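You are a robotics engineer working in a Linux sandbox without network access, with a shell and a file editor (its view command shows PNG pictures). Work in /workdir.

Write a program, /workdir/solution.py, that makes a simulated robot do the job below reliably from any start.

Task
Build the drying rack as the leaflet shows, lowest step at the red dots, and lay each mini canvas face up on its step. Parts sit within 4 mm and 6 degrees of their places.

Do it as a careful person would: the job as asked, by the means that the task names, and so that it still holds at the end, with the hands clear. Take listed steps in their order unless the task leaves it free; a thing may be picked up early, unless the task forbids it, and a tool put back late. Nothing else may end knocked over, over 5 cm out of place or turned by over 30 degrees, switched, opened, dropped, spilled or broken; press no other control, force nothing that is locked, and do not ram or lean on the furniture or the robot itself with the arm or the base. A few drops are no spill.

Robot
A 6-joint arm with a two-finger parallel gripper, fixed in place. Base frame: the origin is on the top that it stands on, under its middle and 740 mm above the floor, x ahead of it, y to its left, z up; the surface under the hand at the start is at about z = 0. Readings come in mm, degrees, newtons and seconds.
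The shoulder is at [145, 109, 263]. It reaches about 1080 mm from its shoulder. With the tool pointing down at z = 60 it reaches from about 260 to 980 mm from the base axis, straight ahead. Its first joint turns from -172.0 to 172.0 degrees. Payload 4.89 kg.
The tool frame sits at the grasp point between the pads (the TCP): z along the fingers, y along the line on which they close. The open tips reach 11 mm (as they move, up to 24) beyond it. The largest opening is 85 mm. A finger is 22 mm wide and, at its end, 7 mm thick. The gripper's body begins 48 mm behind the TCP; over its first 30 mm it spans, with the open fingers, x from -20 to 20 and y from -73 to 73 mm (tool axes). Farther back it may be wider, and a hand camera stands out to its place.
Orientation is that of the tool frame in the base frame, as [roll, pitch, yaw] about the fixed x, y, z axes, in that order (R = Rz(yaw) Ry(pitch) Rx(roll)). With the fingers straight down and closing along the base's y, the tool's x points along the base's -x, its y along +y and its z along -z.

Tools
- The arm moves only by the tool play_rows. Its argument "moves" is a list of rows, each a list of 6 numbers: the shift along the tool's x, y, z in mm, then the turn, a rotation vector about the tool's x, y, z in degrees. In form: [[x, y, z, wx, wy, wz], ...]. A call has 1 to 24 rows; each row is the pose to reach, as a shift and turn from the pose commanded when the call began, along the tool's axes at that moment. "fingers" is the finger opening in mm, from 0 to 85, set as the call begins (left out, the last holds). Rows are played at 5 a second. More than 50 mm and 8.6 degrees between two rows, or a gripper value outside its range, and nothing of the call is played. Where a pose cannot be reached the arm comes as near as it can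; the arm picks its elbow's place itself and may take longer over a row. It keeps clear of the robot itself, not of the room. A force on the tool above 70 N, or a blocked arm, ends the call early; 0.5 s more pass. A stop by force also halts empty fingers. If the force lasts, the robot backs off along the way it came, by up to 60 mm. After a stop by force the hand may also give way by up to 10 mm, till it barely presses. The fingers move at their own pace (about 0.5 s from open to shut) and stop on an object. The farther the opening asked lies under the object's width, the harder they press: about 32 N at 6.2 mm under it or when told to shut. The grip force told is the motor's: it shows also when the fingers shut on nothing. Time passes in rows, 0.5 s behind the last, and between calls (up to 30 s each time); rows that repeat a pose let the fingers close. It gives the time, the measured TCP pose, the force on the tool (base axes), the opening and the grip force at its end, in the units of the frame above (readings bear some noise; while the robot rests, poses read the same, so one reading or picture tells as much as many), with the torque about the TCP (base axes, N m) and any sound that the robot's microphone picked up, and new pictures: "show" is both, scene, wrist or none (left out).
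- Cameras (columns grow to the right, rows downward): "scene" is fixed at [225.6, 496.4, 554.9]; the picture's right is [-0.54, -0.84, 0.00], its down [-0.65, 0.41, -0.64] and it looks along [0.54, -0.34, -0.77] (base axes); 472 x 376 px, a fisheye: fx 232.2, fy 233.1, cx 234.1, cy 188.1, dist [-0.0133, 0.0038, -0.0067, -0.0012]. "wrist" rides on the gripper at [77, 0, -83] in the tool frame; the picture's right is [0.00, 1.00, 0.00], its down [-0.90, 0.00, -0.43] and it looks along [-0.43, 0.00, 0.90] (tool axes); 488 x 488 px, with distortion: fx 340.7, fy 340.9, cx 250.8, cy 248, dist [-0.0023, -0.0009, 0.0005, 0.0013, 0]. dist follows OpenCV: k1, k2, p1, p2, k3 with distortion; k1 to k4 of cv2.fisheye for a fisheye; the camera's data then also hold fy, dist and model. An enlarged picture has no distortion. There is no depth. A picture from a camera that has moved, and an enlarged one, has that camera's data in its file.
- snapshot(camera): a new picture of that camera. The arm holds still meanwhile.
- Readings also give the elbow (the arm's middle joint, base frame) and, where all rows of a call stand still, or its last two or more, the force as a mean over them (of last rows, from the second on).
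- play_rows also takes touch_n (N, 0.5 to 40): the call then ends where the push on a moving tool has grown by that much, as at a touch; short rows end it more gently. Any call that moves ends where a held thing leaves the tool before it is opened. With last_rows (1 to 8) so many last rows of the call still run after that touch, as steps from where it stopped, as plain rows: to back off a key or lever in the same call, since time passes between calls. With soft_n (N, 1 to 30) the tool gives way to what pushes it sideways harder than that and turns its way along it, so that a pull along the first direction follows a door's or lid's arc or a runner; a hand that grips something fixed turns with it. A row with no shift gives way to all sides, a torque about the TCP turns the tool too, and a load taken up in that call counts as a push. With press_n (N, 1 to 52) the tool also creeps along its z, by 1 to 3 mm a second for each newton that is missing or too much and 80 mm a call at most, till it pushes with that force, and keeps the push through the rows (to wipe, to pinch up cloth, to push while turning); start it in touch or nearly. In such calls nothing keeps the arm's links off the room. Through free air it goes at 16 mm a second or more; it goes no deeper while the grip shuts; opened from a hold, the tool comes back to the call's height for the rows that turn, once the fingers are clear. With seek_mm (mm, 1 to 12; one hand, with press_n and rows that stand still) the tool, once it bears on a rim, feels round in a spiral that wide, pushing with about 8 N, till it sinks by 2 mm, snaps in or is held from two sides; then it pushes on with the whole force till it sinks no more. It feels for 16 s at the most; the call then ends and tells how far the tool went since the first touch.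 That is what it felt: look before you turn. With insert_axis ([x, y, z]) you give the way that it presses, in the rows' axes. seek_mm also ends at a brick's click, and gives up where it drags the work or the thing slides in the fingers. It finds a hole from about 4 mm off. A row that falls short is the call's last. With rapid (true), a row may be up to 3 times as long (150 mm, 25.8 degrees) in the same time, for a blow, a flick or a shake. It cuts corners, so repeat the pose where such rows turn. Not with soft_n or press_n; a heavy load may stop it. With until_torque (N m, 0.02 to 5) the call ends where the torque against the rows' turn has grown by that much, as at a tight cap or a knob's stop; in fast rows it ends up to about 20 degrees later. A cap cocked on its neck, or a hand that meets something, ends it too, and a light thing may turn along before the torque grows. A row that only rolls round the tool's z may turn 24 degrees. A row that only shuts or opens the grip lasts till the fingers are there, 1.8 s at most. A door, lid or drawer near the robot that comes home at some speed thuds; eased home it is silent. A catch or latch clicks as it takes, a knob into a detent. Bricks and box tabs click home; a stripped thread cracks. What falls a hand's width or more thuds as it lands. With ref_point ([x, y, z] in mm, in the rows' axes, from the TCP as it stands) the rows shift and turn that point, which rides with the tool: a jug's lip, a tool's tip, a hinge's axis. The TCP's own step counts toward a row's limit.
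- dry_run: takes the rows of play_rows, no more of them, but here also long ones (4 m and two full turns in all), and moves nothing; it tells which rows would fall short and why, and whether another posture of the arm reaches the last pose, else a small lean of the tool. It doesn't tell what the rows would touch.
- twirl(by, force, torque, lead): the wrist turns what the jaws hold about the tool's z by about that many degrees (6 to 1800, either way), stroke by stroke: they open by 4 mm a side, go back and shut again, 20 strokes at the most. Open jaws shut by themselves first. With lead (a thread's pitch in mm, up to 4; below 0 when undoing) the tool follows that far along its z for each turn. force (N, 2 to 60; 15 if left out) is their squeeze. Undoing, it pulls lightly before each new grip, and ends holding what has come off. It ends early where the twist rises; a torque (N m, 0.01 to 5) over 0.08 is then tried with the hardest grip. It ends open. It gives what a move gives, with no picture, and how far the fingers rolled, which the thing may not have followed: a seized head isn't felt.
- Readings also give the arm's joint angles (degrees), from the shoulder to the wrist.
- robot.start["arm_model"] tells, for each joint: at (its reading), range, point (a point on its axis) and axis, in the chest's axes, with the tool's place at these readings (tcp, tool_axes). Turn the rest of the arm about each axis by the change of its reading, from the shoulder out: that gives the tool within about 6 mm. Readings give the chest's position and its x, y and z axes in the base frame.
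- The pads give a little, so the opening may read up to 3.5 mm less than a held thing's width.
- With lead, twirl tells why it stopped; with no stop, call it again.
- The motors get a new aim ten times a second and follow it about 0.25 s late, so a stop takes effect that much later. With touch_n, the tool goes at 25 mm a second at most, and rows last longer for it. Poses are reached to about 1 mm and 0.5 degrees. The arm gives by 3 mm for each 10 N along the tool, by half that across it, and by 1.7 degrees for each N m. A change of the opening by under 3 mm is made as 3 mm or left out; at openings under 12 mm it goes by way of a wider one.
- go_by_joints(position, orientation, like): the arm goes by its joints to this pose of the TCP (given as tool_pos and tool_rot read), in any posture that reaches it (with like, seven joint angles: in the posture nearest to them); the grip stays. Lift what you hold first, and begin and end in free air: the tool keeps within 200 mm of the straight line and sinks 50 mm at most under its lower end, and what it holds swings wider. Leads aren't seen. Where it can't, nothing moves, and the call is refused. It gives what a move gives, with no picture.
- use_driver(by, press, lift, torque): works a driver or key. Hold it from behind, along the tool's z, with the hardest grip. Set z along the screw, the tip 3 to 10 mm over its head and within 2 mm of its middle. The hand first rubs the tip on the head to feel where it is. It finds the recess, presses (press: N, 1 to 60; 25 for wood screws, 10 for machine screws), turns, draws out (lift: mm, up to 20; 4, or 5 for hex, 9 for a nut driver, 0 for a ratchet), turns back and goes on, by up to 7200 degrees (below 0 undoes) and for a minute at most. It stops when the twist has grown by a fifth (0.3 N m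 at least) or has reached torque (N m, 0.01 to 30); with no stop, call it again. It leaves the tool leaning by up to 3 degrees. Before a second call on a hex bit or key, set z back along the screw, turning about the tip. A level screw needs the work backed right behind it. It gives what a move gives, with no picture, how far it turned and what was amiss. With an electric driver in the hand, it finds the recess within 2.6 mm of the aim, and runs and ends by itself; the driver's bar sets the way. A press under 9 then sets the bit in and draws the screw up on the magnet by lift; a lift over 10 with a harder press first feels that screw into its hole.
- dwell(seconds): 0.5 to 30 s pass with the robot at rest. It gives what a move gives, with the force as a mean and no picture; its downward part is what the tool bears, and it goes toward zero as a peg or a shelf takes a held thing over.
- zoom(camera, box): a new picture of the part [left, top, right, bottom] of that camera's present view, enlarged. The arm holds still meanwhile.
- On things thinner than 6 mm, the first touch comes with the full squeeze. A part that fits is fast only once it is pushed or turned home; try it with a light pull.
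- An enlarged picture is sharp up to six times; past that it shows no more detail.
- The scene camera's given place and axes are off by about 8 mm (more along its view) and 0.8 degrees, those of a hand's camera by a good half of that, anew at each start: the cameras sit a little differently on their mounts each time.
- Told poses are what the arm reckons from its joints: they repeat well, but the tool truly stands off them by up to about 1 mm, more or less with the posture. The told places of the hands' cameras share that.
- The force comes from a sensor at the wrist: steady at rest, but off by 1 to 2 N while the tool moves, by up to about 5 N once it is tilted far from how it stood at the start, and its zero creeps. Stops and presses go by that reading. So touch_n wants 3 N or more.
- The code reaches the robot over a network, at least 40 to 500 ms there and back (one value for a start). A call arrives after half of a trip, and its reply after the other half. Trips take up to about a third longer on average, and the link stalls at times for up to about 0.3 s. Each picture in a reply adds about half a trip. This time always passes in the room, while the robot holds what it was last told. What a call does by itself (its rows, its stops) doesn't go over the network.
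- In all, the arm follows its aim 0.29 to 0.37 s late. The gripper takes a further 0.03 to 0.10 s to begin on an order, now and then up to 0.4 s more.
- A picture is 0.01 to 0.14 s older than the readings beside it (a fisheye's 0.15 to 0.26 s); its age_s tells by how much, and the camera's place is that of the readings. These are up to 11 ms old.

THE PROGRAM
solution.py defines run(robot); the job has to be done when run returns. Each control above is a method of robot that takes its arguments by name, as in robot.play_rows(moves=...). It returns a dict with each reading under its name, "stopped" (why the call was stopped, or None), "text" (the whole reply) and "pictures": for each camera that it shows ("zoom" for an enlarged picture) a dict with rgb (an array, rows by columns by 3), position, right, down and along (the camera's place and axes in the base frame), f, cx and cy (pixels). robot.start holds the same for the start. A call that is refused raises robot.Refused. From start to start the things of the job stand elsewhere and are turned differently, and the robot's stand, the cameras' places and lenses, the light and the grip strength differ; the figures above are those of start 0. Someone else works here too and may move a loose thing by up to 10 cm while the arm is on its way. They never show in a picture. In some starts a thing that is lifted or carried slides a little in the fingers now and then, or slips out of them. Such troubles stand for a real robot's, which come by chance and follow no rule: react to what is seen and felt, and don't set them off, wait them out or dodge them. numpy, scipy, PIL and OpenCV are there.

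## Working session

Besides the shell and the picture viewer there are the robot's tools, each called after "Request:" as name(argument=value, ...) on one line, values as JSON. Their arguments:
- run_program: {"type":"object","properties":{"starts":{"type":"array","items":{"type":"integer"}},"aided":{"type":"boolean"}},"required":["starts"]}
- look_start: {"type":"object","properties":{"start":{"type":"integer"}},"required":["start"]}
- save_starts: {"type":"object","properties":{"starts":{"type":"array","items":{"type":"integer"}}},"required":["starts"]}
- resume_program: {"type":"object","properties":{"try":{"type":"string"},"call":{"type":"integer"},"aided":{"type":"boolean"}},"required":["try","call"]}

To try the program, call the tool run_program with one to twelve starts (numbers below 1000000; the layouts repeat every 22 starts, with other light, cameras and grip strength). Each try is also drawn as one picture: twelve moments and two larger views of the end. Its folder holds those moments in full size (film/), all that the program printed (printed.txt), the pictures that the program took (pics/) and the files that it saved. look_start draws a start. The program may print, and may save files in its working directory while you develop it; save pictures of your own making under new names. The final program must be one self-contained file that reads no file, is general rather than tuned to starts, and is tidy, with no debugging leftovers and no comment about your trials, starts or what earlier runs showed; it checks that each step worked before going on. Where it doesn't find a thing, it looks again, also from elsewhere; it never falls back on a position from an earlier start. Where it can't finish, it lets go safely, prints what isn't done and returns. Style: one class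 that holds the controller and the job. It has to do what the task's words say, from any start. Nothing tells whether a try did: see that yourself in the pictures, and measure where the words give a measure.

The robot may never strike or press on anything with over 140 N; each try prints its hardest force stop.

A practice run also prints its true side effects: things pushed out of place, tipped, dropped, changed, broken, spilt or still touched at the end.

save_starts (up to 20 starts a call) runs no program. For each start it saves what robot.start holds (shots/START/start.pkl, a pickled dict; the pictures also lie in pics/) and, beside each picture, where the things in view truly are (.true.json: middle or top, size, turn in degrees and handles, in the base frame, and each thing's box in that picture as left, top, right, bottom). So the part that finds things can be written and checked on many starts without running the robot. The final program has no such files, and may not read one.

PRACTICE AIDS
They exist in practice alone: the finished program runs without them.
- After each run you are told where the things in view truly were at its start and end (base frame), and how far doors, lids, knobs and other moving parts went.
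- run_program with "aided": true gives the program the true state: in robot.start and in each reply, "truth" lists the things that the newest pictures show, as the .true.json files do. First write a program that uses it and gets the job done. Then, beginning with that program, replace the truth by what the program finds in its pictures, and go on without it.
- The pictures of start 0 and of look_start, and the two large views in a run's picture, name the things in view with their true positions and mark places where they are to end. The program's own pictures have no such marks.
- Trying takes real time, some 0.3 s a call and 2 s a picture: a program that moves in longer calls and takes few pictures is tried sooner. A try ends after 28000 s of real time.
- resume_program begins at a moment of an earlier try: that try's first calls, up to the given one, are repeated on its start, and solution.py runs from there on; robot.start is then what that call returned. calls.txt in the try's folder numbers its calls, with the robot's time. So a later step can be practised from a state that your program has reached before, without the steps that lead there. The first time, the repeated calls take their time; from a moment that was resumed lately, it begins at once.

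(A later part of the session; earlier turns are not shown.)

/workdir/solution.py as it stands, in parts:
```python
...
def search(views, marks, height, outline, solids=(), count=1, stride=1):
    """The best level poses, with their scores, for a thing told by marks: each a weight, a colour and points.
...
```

Request:
run_program(starts=[311,312,313,314,315,316,317,318,319,320,321], aided=false)

```text
start 311: the program ran to its end; ended at 888 s after 423 calls; force stops 0; side effects: none; picture: runs/056_start311/film.png
truly, at the start (base frame, mm): drip tray middle [230.0, -359.0, 15.0], turned -98.0 degrees; stepped side middle [302.0, 84.0, 72.0], turned -86.0 degrees; stepped side middle [306.0, 39.0, 72.0], turned -86.0 degrees; wooden rail middle [181.0, 329.0, 14.0], turned -126.0 degrees; wooden rail middle [211.0, 308.0, 14.0], turned -126.0 degrees; wooden rail middle [240.0, 287.0, 14.0], turned -126.0 degrees; wooden rail middle [269.0, 266.0, 14.0], turned -126.0 degrees; wooden rail middle [298.0, 245.0, 14.0], turned -126.0 degrees; wooden rail middle [327.0, 224.0, 14.0], turned -126.0 degrees; green mini canvas middle [365.0, -560.0, 9.0], turned -94.0 degrees; magenta mini canvas middle [575.0, -435.0, 9.0], turned -56.0 degrees; violet mini canvas middle [131.0, -555.0, 9.0], turned -111.0 degrees; leaflet middle [573.0, -95.0, 133.0], turned -87.0 degrees; oak base middle [310.0, -133.0, 18.0], turned -90.0 degrees; side stand middle [304.0, 61.0, 13.0], turned -86.0 degrees
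truly, at the end (base frame, mm): drip tray middle [311.0, -133.0, 44.0], turned -90.0 degrees; stepped side middle [310.0, -45.0, 77.0], turned -90.0 degrees; stepped side middle [310.0, -221.0, 77.0], turned -90.0 degrees; wooden rail middle [399.0, -133.0, 137.0], turned 90.0 degrees; wooden rail middle [366.0, -133.0, 137.0], turned 90.0 degrees; wooden rail middle [326.0, -134.0, 107.0], turned 90.0 degrees; wooden rail middle [294.0, -133.0, 107.0], turned 90.0 degrees; wooden rail middle [254.0, -133.0, 77.0], turned 90.0 degrees; wooden rail middle [223.0, -133.0, 77.0], turned 90.0 degrees; green mini canvas middle [238.0, -133.0, 91.0], turned -90.0 degrees; magenta mini canvas middle [311.0, -133.0, 121.0], turned -90.0 degrees; violet mini canvas middle [382.0, -133.0, 151.0], turned -90.0 degrees; oak base middle [310.0, -133.0, 18.0], turned -90.0 degrees; leaflet middle [573.0, -95.0, 133.0], turned -87.0 degrees; side stand middle [304.0, 61.0, 13.0], turned -86.0 degrees
The rack is built and the canvases lie on it.

start 312: the program ran to its end; ended at 826 s after 418 calls; force stops 0; side effects: none; picture: runs/056_start312/film.png
truly, at the start (base frame, mm): drip tray middle [339.0, -154.0, 15.0], turned -91.0 degrees; stepped side middle [328.0, 276.0, 72.0], turned -101.0 degrees; stepped side middle [319.0, 232.0, 72.0], turned -101.0 degrees; wooden rail middle [196.0, 490.0, 14.0], turned -111.0 degrees; wooden rail middle [230.0, 477.0, 14.0], turned -111.0 degrees; wooden rail middle [263.0, 464.0, 14.0], turned -111.0 degrees; wooden rail middle [297.0, 452.0, 14.0], turned -111.0 degrees; wooden rail middle [331.0, 439.0, 14.0], turned -111.0 degrees; wooden rail middle [364.0, 426.0, 14.0], turned -111.0 degrees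; green mini canvas middle [333.0, -298.0, 9.0], turned -170.0 degrees; magenta mini canvas middle [585.0, -345.0, 9.0], turned -84.0 degrees; violet mini canvas middle [128.0, -355.0, 9.0], turned 160.0 degrees; leaflet middle [574.0, 6.0, 133.0], turned -91.0 degrees; oak base middle [310.0, 67.0, 18.0], turned -90.0 degrees
truly, at the end (base frame, mm): drip tray middle [310.0, 67.0, 44.0], turned -90.0 degrees; stepped side middle [311.0, 155.0, 77.0], turned -90.0 degrees; stepped side middle [310.0, -21.0, 77.0], turned -90.0 degrees; wooden rail middle [399.0, 66.0, 137.0], turned 90.0 degrees; wooden rail middle [366.0, 66.0, 137.0], turned 90.0 degrees; wooden rail middle [326.0, 66.0, 107.0], turned 90.0 degrees; wooden rail middle [294.0, 66.0, 107.0], turned 90.0 degrees; wooden rail middle [254.0, 66.0, 77.0], turned 90.0 degrees; wooden rail middle [223.0, 67.0, 77.0], turned 90.0 degrees; green mini canvas middle [239.0, 67.0, 91.0], turned -90.0 degrees; magenta mini canvas middle [310.0, 65.0, 121.0], turned -90.0 degrees; violet mini canvas middle [382.0, 66.0, 151.0], turned -90.0 degrees; leaflet middle [574.0, 6.0, 133.0], turned -91.0 degrees; oak base middle [310.0, 67.0, 18.0], turned -90.0 degrees; side stand middle [324.0, 254.0, 13.0], turned -101.0 degrees
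The rack is built and the canvases lie on it.

start 313: the program ran to its end; ended at 967 s after 418 calls; force stops 0; side effects: none; picture: runs/056_start313/film.png
truly, at the start (base frame, mm): drip tray middle [517.0, -116.0, 15.0], turned -44.0 degrees; stepped side middle [251.0, 235.0, 72.0], turned -44.0 degrees; stepped side middle [284.0, 204.0, 72.0], turned -44.0 degrees; wooden rail middle [106.0, 345.0, 14.0], turned -48.0 degrees; wooden rail middle [133.0, 369.0, 14.0], turned -48.0 degrees; wooden rail middle [160.0, 393.0, 14.0], turned -48.0 degrees; wooden rail middle [187.0, 417.0, 14.0], turned -48.0 degrees; wooden rail middle [213.0, 441.0, 14.0], turned -48.0 degrees; wooden rail middle [240.0, 466.0, 14.0], turned -48.0 degrees; green mini canvas middle [737.0, -238.0, 9.0], turned 127.0 degrees; magenta mini canvas middle [810.0, -135.0, 9.0], turned -45.0 degrees; violet mini canvas middle [583.0, -311.0, 9.0], turned -97.0 degrees; oak base middle [384.0, 54.0, 18.0], turned -45.0 degrees
truly, at the end (base frame, mm): drip tray middle [386.0, 57.0, 44.0], turned 135.0 degrees; stepped side middle [322.0, 116.0, 77.0], turned -45.0 degrees; stepped side middle [447.0, -7.0, 77.0], turned -45.0 degrees; wooden rail middle [322.0, -9.0, 77.0], turned 135.0 degrees; wooden rail middle [344.0, 15.0, 77.0], turned 135.0 degrees; wooden rail middle [372.0, 44.0, 107.0], turned 135.0 degrees; wooden rail middle [395.0, 66.0, 107.0], turned 135.0 degrees; wooden rail middle [423.0, 94.0, 137.0], turned 135.0 degrees; wooden rail middle [446.0, 117.0, 137.0], turned 135.0 degrees; green mini canvas middle [333.0, 3.0, 91.0], turned -45.0 degrees; magenta mini canvas middle [384.0, 55.0, 121.0], turned -45.0 degrees;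 violet mini canvas middle [435.0, 106.0, 151.0], turned -45.0 degrees; leaflet middle [621.0, 181.0, 133.0], turned -50.0 degrees; oak base middle [384.0, 54.0, 18.0], turned -45.0 degrees; side stand middle [268.0, 219.0, 13.0], turned -44.0 degrees
The rack is built and the canvases lie on it.

start 314: the program ran to its end; ended at 1198 s after 482 calls; force stops 0; side effects: none; picture: runs/056_start314/film.png
truly, at the start (base frame, mm): drip tray middle [268.0, -362.0, 15.0], turned -90.0 degrees; stepped side middle [307.0, 73.0, 72.0], turned -83.0 degrees; stepped side middle [312.0, 29.0, 72.0], turned -83.0 degrees; wooden rail middle [273.0, 290.0, 14.0], turned -97.0 degrees; wooden rail middle [309.0, 286.0, 14.0], turned -97.0 degrees; wooden rail middle [344.0, 281.0, 14.0], turned -97.0 degrees; wooden rail middle [380.0, 276.0, 14.0], turned -97.0 degrees; wooden rail middle [416.0, 272.0, 14.0], turned -97.0 degrees; wooden rail middle [451.0, 267.0, 14.0], turned -97.0 degrees; green mini canvas middle [288.0, -552.0, 9.0], turned -94.0 degrees; magenta mini canvas middle [448.0, -569.0, 9.0], turned 172.0 degrees; violet mini canvas middle [206.0, -592.0, 9.0], turned 82.0 degrees; side stand middle [309.0, 51.0, 13.0], turned -83.0 degrees; rail cradle middle [362.0, 279.0, 7.0], turned -7.0 degrees; oak base middle [310.0, -133.0, 18.0], turned -90.0 degrees; leaflet middle [564.0, -261.0, 133.0], turned -86.0 degrees
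truly, at the end (base frame, mm): drip tray middle [309.0, -133.0, 44.0], turned -90.0 degrees; stepped side middle [311.0, -45.0, 77.0], turned -90.0 degrees; stepped side middle [311.0, -221.0, 77.0], turned -90.0 degrees; wooden rail middle [399.0, -133.0, 137.0], turned 90.0 degrees; wooden rail middle [327.0, -134.0, 107.0], turned 90.0 degrees; wooden rail middle [254.0, -133.0, 77.0], turned 90.0 degrees; wooden rail middle [223.0, -133.0, 77.0], turned 90.0 degrees; wooden rail middle [295.0, -133.0, 107.0], turned 90.0 degrees; wooden rail middle [367.0, -133.0, 137.0], turned 90.0 degrees; green mini canvas middle [238.0, -134.0, 91.0], turned -90.0 degrees; magenta mini canvas middle [311.0, -133.0, 121.0], turned -90.0 degrees; violet mini canvas middle [383.0, -133.0, 151.0], turned -90.0 degrees; leaflet middle [564.0, -261.0, 133.0], turned -86.0 degrees; oak base middle [310.0, -133.0, 18.0], turned -90.0 degrees; side stand middle [309.0, 51.0, 13.0], turned -83.0 degrees
Taking up the green canvas again: the green canvas is not where it was
The rack is built and the canvases lie on it.

start 315: the program ran to its end; ended at 965 s after 413 calls; force stops 0; side effects: none; picture: runs/056_start315/film.png
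truly, at the start (base frame, mm): drip tray middle [267.0, -355.0, 15.0], turned -93.0 degrees; stepped side middle [344.0, 86.0, 72.0], turned -83.0 degrees; stepped side middle [350.0, 41.0, 72.0], turned -83.0 degrees; wooden rail middle [157.0, 307.0, 14.0], turned -114.0 degrees; wooden rail middle [190.0, 293.0, 14.0], turned -114.0 degrees; wooden rail middle [223.0, 278.0, 14.0], turned -114.0 degrees; wooden rail middle [256.0, 263.0, 14.0], turned -114.0 degrees; wooden rail middle [289.0, 249.0, 14.0], turned -114.0 degrees; wooden rail middle [322.0, 234.0, 14.0], turned -114.0 degrees; green mini canvas middle [314.0, -539.0, 9.0], turned -98.0 degrees; magenta mini canvas middle [420.0, -619.0, 9.0], turned 93.0 degrees; violet mini canvas middle [149.0, -541.0, 9.0], turned 101.0 degrees; side stand middle [347.0, 64.0, 13.0], turned -83.0 degrees; leaflet middle [568.0, -259.0, 133.0], turned -90.0 degrees
truly, at the end (base frame, mm): drip tray middle [309.0, -133.0, 44.0], turned 90.0 degrees; stepped side middle [310.0, -45.0, 77.0], turned -90.0 degrees; stepped side middle [311.0, -221.0, 77.0], turned -90.0 degrees; wooden rail middle [398.0, -132.0, 137.0], turned 90.0 degrees; wooden rail middle [366.0, -133.0, 137.0], turned 90.0 degrees; wooden rail middle [326.0, -134.0, 107.0], turned 90.0 degrees; wooden rail middle [295.0, -133.0, 107.0], turned -90.0 degrees; wooden rail middle [254.0, -133.0, 77.0], turned -90.0 degrees; wooden rail middle [223.0, -133.0, 77.0], turned 90.0 degrees; green mini canvas middle [239.0, -135.0, 91.0], turned -90.0 degrees; magenta mini canvas middle [310.0, -133.0, 121.0], turned -90.0 degrees; violet mini canvas middle [382.0, -133.0, 151.0], turned -90.0 degrees; leaflet middle [568.0, -259.0, 133.0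], turned -90.0 degrees; oak base middle [310.0, -133.0, 18.0], turned -90.0 degrees; side stand middle [347.0, 64.0, 13.0], turned -83.0 degrees
The rack is built and the canvases lie on it.

start 316: the program ran to its end; ended at 1031 s after 414 calls; force stops 0; side effects: none; picture: runs/056_start316/film.png
truly, at the start (base frame, mm): drip tray middle [408.0, -123.0, 15.0], turned -47.0 degrees; stepped side middle [172.0, 278.0, 72.0], turned -47.0 degrees; stepped side middle [203.0, 245.0, 72.0], turned -47.0 degrees; wooden rail middle [-2.0, 366.0, 14.0], turned -51.0 degrees; wooden rail middle [26.0, 389.0, 14.0], turned -51.0 degrees; wooden rail middle [54.0, 411.0, 14.0], turned -51.0 degrees; wooden rail middle [82.0, 434.0, 14.0], turned -51.0 degrees; wooden rail middle [109.0, 457.0, 14.0], turned -51.0 degrees; wooden rail middle [137.0, 480.0, 14.0], turned -51.0 degrees; green mini canvas middle [690.0, -174.0, 9.0], turned -155.0 degrees; magenta mini canvas middle [708.0, 13.0, 9.0], turned 31.0 degrees; violet mini canvas middle [530.0, -318.0, 9.0], turned -159.0 degrees; oak base middle [313.0, 125.0, 18.0], turned -45.0 degrees
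truly, at the end (base frame, mm): drip tray middle [315.0, 126.0, 44.0], turned 135.0 degrees; stepped side middle [252.0, 188.0, 77.0], turned -45.0 degrees; stepped side middle [376.0, 63.0, 77.0], turned -45.0 degrees; wooden rail middle [376.0, 188.0, 137.0], turned 135.0 degrees; wooden rail middle [325.0, 137.0, 107.0], turned 135.0 degrees; wooden rail middle [274.0, 86.0, 77.0], turned 135.0 degrees; wooden rail middle [252.0, 64.0, 77.0], turned 135.0 degrees; wooden rail middle [302.0, 115.0, 107.0], turned 135.0 degrees; wooden rail middle [353.0, 165.0, 137.0], turned 135.0 degrees; green mini canvas middle [262.0, 74.0, 91.0], turned -45.0 degrees; magenta mini canvas middle [312.0, 127.0, 121.0], turned -45.0 degrees; violet mini canvas middle [364.0, 176.0, 151.0], turned -45.0 degrees; leaflet middle [478.0, 331.0, 133.0], turned -42.0 degrees; oak base middle [313.0, 125.0, 18.0], turned -45.0 degrees; side stand middle [187.0, 262.0, 13.0], turned -47.0 degrees
The rack is built and the canvases lie on it.

start 317: the program ran to its end; ended at 824 s after 409 calls; force stops 0; side effects: none; picture: runs/056_start317/film.png
truly, at the start (base frame, mm): drip tray middle [483.0, -2.0, 15.0], turned -46.0 degrees; stepped side middle [171.0, 286.0, 72.0], turned -35.0 degrees; stepped side middle [208.0, 260.0, 72.0], turned -35.0 degrees; wooden rail middle [35.0, 394.0, 14.0], turned -33.0 degrees; wooden rail middle [55.0, 424.0, 14.0], turned -33.0 degrees; wooden rail middle [74.0, 455.0, 14.0], turned -33.0 degrees; wooden rail middle [94.0, 485.0, 14.0], turned -33.0 degrees; wooden rail middle [113.0, 515.0, 14.0], turned -33.0 degrees; wooden rail middle [132.0, 546.0, 14.0], turned -33.0 degrees; green mini canvas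 middle [588.0, -174.0, 9.0], turned -54.0 degrees; magenta mini canvas middle [714.0, -5.0, 9.0], turned -163.0 degrees; violet mini canvas middle [431.0, -247.0, 9.0], turned -27.0 degrees; leaflet middle [538.0, 276.0, 133.0], turned -48.0 degrees; oak base middle [313.0, 125.0, 18.0], turned -45.0 degrees; side stand middle [190.0, 273.0, 13.0], turned -35.0 degrees
truly, at the end (base frame, mm): drip tray middle [313.0, 126.0, 44.0], turned 135.0 degrees; stepped side middle [251.0, 187.0, 77.0], turned -45.0 degrees; stepped side middle [376.0, 63.0, 77.0], turned -45.0 degrees; wooden rail middle [251.0, 63.0, 77.0], turned -45.0 degrees; wooden rail middle [274.0, 85.0, 77.0], turned 135.0 degrees; wooden rail middle [302.0, 113.0, 107.0], turned 135.0 degrees; wooden rail middle [325.0, 136.0, 107.0], turned 135.0 degrees; wooden rail middle [353.0, 164.0, 137.0], turned 135.0 degrees; wooden rail middle [375.0, 187.0, 137.0], turned 135.0 degrees; green mini canvas middle [263.0, 74.0, 91.0], turned -45.0 degrees; magenta mini canvas middle [313.0, 125.0, 121.0], turned -45.0 degrees; violet mini canvas middle [364.0, 175.0, 151.0], turned -45.0 degrees; leaflet middle [538.0, 276.0, 133.0], turned -48.0 degrees; oak base middle [313.0, 125.0, 18.0], turned -45.0 degrees; side stand middle [190.0, 273.0, 13.0], turned -35.0 degrees
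The rack is built and the canvases lie on it.

start 318: the program ran to its end; ended at 913 s after 415 calls; force stops 0; side effects: none; picture: runs/056_start318/film.png
truly, at the start (base frame, mm): drip tray middle [467.0, -24.0, 15.0], turned -46.0 degrees; stepped side middle [183.0, 298.0, 72.0], turned -38.0 degrees; stepped side middle [219.0, 270.0, 72.0], turned -38.0 degrees; wooden rail middle [57.0, 388.0, 14.0], turned -30.0 degrees; wooden rail middle [75.0, 419.0, 14.0], turned -30.0 degrees; wooden rail middle [93.0, 450.0, 14.0], turned -30.0 degrees; wooden rail middle [111.0, 481.0, 14.0], turned -30.0 degrees; wooden rail middle [129.0, 513.0, 14.0], turned -30.0 degrees; wooden rail middle [147.0, 544.0, 14.0], turned -30.0 degrees; green mini canvas middle [645.0, -169.0, 9.0], turned -39.0 degrees; magenta mini canvas middle [764.0, 11.0, 9.0], turned 30.0 degrees; violet mini canvas middle [431.0, -302.0, 9.0], turned 65.0 degrees; leaflet middle [593.0, 226.0, 133.0], turned -43.0 degrees; oak base middle [313.0, 125.0, 18.0], turned -45.0 degrees; side stand middle [201.0, 284.0, 13.0], turned -38.0 degrees
truly, at the end (base frame, mm): drip tray middle [313.0, 126.0, 44.0], turned 135.0 degrees; stepped side middle [251.0, 187.0, 77.0], turned -45.0 degrees; stepped side middle [375.0, 62.0, 77.0], turned -45.0 degrees; wooden rail middle [252.0, 62.0, 77.0], turned 135.0 degrees; wooden rail middle [274.0, 85.0, 77.0], turned -45.0 degrees; wooden rail middle [301.0, 113.0, 107.0], turned 135.0 degrees; wooden rail middle [324.0, 137.0, 107.0], turned 135.0 degrees; wooden rail middle [353.0, 164.0, 137.0], turned 135.0 degrees; wooden rail middle [375.0, 187.0, 137.0], turned -45.0 degrees; green mini canvas middle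 [263.0, 73.0, 91.0], turned -45.0 degrees; magenta mini canvas middle [314.0, 125.0, 121.0], turned -45.0 degrees; violet mini canvas middle [364.0, 177.0, 151.0], turned -45.0 degrees; leaflet middle [593.0, 226.0, 133.0], turned -43.0 degrees; oak base middle [313.0, 125.0, 18.0], turned -45.0 degrees; side stand middle [201.0, 284.0, 13.0], turned -38.0 degrees
The rack is built and the canvases lie on it.

start 319: the program ran to its end; ended at 857 s after 413 calls; force stops 0; side effects: none; picture: runs/056_start319/film.png
truly, at the start (base frame, mm): drip tray middle [468.0, -40.0, 15.0], turned -48.0 degrees; stepped side middle [158.0, 274.0, 72.0], turned -33.0 degrees; stepped side middle [196.0, 250.0, 72.0], turned -33.0 degrees; wooden rail middle [29.0, 403.0, 14.0], turned -44.0 degrees; wooden rail middle [53.0, 429.0, 14.0], turned -44.0 degrees; wooden rail middle [78.0, 455.0, 14.0], turned -44.0 degrees; wooden rail middle [103.0, 481.0, 14.0], turned -44.0 degrees; wooden rail middle [128.0, 508.0, 14.0], turned -44.0 degrees; wooden rail middle [153.0, 534.0, 14.0], turned -44.0 degrees; green mini canvas middle [602.0, -167.0, 9.0], turned -38.0 degrees; magenta mini canvas middle [722.0, -45.0, 9.0], turned -37.0 degrees; violet mini canvas middle [518.0, -297.0, 9.0], turned -14.0 degrees; oak base middle [313.0, 125.0, 18.0], turned -45.0 degrees; leaflet middle [536.0, 244.0, 133.0], turned -44.0 degrees
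truly, at the end (base frame, mm): drip tray middle [314.0, 126.0, 44.0], turned 135.0 degrees; stepped side middle [251.0, 188.0, 77.0], turned -45.0 degrees; stepped side middle [376.0, 63.0, 77.0], turned -45.0 degrees; wooden rail middle [251.0, 63.0, 77.0], turned 135.0 degrees; wooden rail middle [274.0, 86.0, 77.0], turned -45.0 degrees; wooden rail middle [302.0, 114.0, 107.0], turned 135.0 degrees; wooden rail middle [325.0, 136.0, 107.0], turned 135.0 degrees; wooden rail middle [353.0, 165.0, 137.0], turned -45.0 degrees; wooden rail middle [376.0, 188.0, 137.0], turned 135.0 degrees; green mini canvas middle [262.0, 73.0, 91.0], turned -45.0 degrees; magenta mini canvas middle [313.0, 125.0, 121.0], turned -45.0 degrees; violet mini canvas middle [364.0, 177.0, 151.0], turned -45.0 degrees; leaflet middle [536.0, 244.0, 133.0], turned -44.0 degrees; oak base middle [313.0, 125.0, 18.0], turned -45.0 degrees; side stand middle [177.0, 262.0, 13.0], turned -32.0 degrees
The rack is built and the canvases lie on it.

start 320: the program ran to its end; ended at 1052 s after 436 calls; force stops 0; side effects: none; picture: runs/056_start320/film.png
truly, at the start (base frame, mm): drip tray middle [314.0, -171.0, 15.0], turned -88.0 degrees; stepped side middle [316.0, 272.0, 72.0], turned -93.0 degrees; stepped side middle [313.0, 227.0, 72.0], turned -93.0 degrees; wooden rail middle [248.0, 499.0, 14.0], turned -120.0 degrees; wooden rail middle [279.0, 481.0, 14.0], turned -120.0 degrees; wooden rail middle [311.0, 463.0, 14.0], turned -120.0 degrees; wooden rail middle [342.0, 446.0, 14.0], turned -120.0 degrees; wooden rail middle [373.0, 428.0, 14.0], turned -120.0 degrees; wooden rail middle [405.0, 410.0, 14.0], turned -120.0 degrees; green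 mini canvas middle [353.0, -368.0, 9.0], turned -93.0 degrees; magenta mini canvas middle [530.0, -374.0, 9.0], turned 42.0 degrees; violet mini canvas middle [205.0, -350.0, 9.0], turned -153.0 degrees; side stand middle [315.0, 249.0, 13.0], turned -93.0 degrees; rail cradle middle [326.0, 454.0, 7.0], turned -30.0 degrees; oak base middle [310.0, 67.0, 18.0], turned -90.0 degrees; leaflet middle [551.0, -25.0, 133.0], turned -90.0 degrees
truly, at the end (base frame, mm): drip tray middle [308.0, 67.0, 44.0], turned -90.0 degrees; stepped side middle [310.0, 155.0, 77.0], turned -90.0 degrees; stepped side middle [310.0, -21.0, 77.0], turned -90.0 degrees; wooden rail middle [398.0, 67.0, 137.0], turned 90.0 degrees; wooden rail middle [366.0, 67.0, 137.0], turned 90.0 degrees; wooden rail middle [326.0, 67.0, 107.0], turned 90.0 degrees; wooden rail middle [294.0, 67.0, 107.0], turned 90.0 degrees; wooden rail middle [254.0, 67.0, 77.0], turned 90.0 degrees; wooden rail middle [222.0, 67.0, 77.0], turned 90.0 degrees; green mini canvas middle [238.0, 67.0, 91.0], turned -90.0 degrees; magenta mini canvas middle [310.0, 67.0, 121.0], turned -90.0 degrees; violet mini canvas middle [383.0, 66.0, 151.0], turned -90.0 degrees; leaflet middle [551.0, -25.0, 133.0], turned -90.0 degrees; oak base middle [310.0, 67.0, 18.0], turned -90.0 degrees; side stand middle [315.0, 249.0, 13.0], turned -93.0 degrees
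Taking up the tray again: the tray is not where it was
The rack is built and the canvases lie on it.

start 321: the program ran to its end; ended at 1046 s after 522 calls; force stops 0; side effects: none; picture: runs/056_start321/film.png
truly, at the start (base frame, mm): drip tray middle [304.0, -149.0, 15.0], turned -85.0 degrees; stepped side middle [300.0, 284.0, 72.0], turned -91.0 degrees; stepped side middle [299.0, 239.0, 72.0], turned -91.0 degrees; wooden rail middle [209.0, 461.0, 14.0], turned -80.0 degrees; wooden rail middle [244.0, 467.0, 14.0], turned -80.0 degrees; wooden rail middle [280.0, 473.0, 14.0], turned -80.0 degrees; wooden rail middle [315.0, 479.0, 14.0], turned -80.0 degrees; wooden rail middle [351.0, 485.0, 14.0], turned -80.0 degrees; wooden rail middle [386.0, 491.0, 14.0], turned -80.0 degrees; green mini canvas middle [361.0, -368.0, 9.0], turned -91.0 degrees; magenta mini canvas middle [577.0, -321.0, 9.0], turned 158.0 degrees; violet mini canvas middle [203.0, -368.0, 9.0], turned 33.0 degrees; leaflet middle [559.0, 61.0, 133.0], turned -91.0 degrees; oak base middle [310.0, 67.0, 18.0], turned -90.0 degrees; side stand middle [299.0, 261.0, 13.0], turned -91.0 degrees
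truly, at the end (base frame, mm): drip tray middle [309.0, 67.0, 44.0], turned -90.0 degrees; stepped side middle [310.0, 155.0, 77.0], turned -90.0 degrees; stepped side middle [310.0, -21.0, 77.0], turned -90.0 degrees; wooden rail middle [254.0, 67.0, 77.0], turned 90.0 degrees; wooden rail middle [222.0, 67.0, 77.0], turned 90.0 degrees; wooden rail middle [294.0, 67.0, 107.0], turned 90.0 degrees; wooden rail middle [326.0, 67.0, 107.0], turned 90.0 degrees; wooden rail middle [366.0, 66.0, 137.0], turned 90.0 degrees; wooden rail middle [398.0, 67.0, 137.0], turned 90.0 degrees; green mini canvas middle [238.0, 66.0, 91.0], turned -90.0 degrees; magenta mini canvas middle [310.0, 67.0, 121.0], turned -90.0 degrees; violet mini canvas middle [382.0, 67.0, 151.0], turned -90.0 degrees; leaflet middle [559.0, 61.0, 133.0], turned -91.0 degrees; oak base middle [310.0, 67.0, 18.0], turned -90.0 degrees; side stand middle [299.0, 261.0, 13.0], turned -91.0 degrees
Taking up the green canvas again: the green canvas slipped out
Taking up the magenta canvas again: the magenta canvas slipped out
Taking up the violet canvas again: the violet canvas slipped out
The rack is built and the canvases lie on it.
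```

```bash
cd /workdir && md5sum solution.py runs/05[56]_start*/solution.py | cut -d' ' -f1 | sort | uniq -c && python3 - <<'E'
import glob,re,numpy as np,cv2
tiles=[]
for run in sorted(glob.glob('runs/05[56]_start*')):
    f=max(glob.glob(run+'/pics/*_zoom.png'),key=lambda p:int(re.search(r'/(\d+)_zoom',p).group(1)))
    im=cv2.resize(cv2.imread(f),(300,300),interpolation=cv2.INTER_AREA)
    cv2.putText(im,run[-3:],(4,22),cv2.FONT_HERSHEY_SIMPLEX,0.8,(0,255,255),2); tiles.append(im)
tiles+=[np.zeros_like(tiles[0])]*(24-len(tiles))
cv2.imwrite('/tmp/ends.png',np.vstack([np.hstack(tiles[k:k+6]) for k in range(0,24,6)]))
E
grep -H "Taking up\|Not in place\|Giving up\|Looking round" runs/05[56]_start*/printed.txt | sed 's#runs/05._start##; s#/printed.txt##'; grep -c "The rack is built" runs/05[56]_start*/printed.txt | cut -d: -f2 | sort | uniq -c; grep -n "truth\|open(\|pickle" solution.py
```

```text
     23 85d562e860be1be9e76e3f239353386a
303:Taking up the violet canvas again: there is no clear way
305:Taking up the violet canvas again: the violet canvas is not where it was
307:Taking up the tray again: the tray does not go down in its place
307:Taking up the green canvas again: the green canvas slipped out
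307:Taking up the violet canvas again: the violet canvas slipped out
308:Taking up the green canvas again: the green canvas is not where it was
310:Taking up the green canvas again: the green canvas slipped out
314:Taking up the green canvas again: the green canvas is not where it was
320:Taking up the tray again: the tray is not where it was
321:Taking up the green canvas again: the green canvas slipped out
321:Taking up the magenta canvas again: the magenta canvas slipped out
321:Taking up the violet canvas again: the violet canvas slipped out
     22 1
```

View /tmp/ends.png

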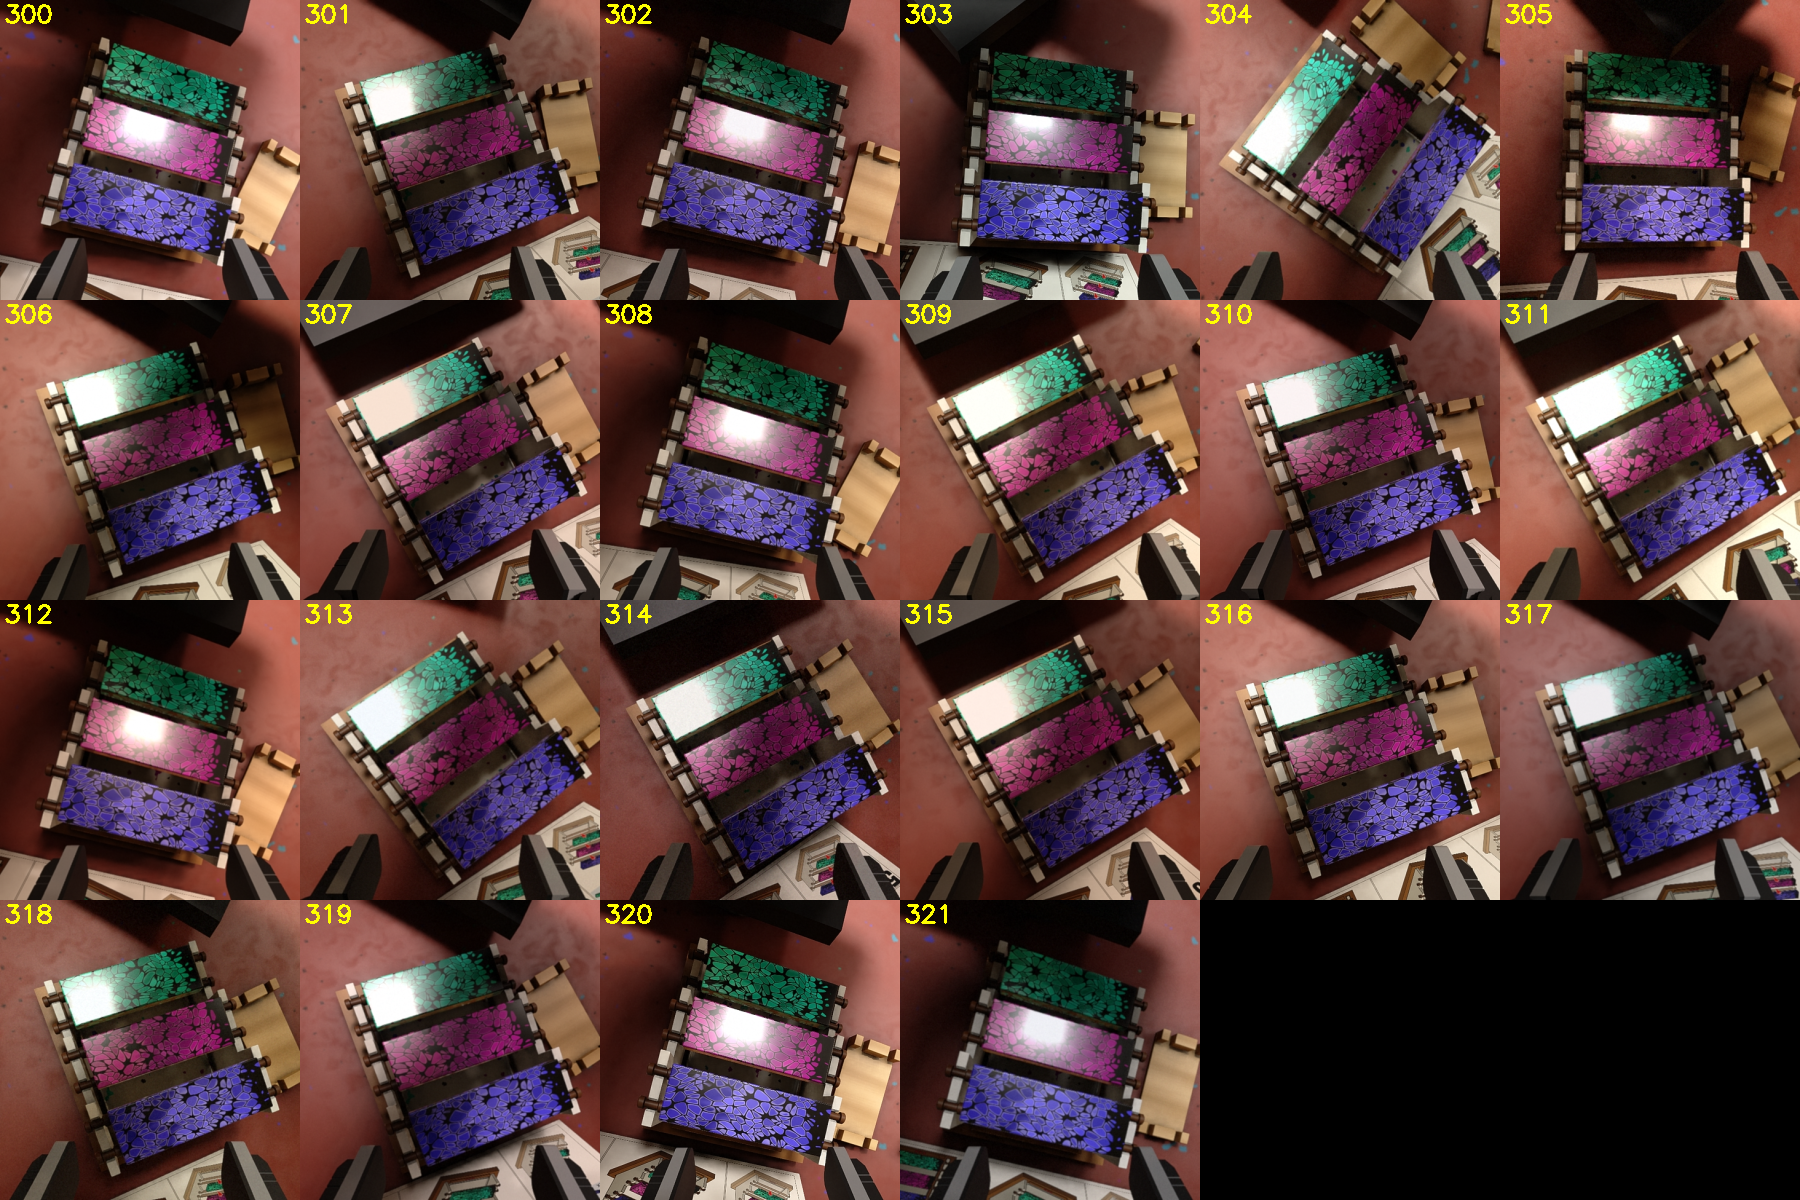

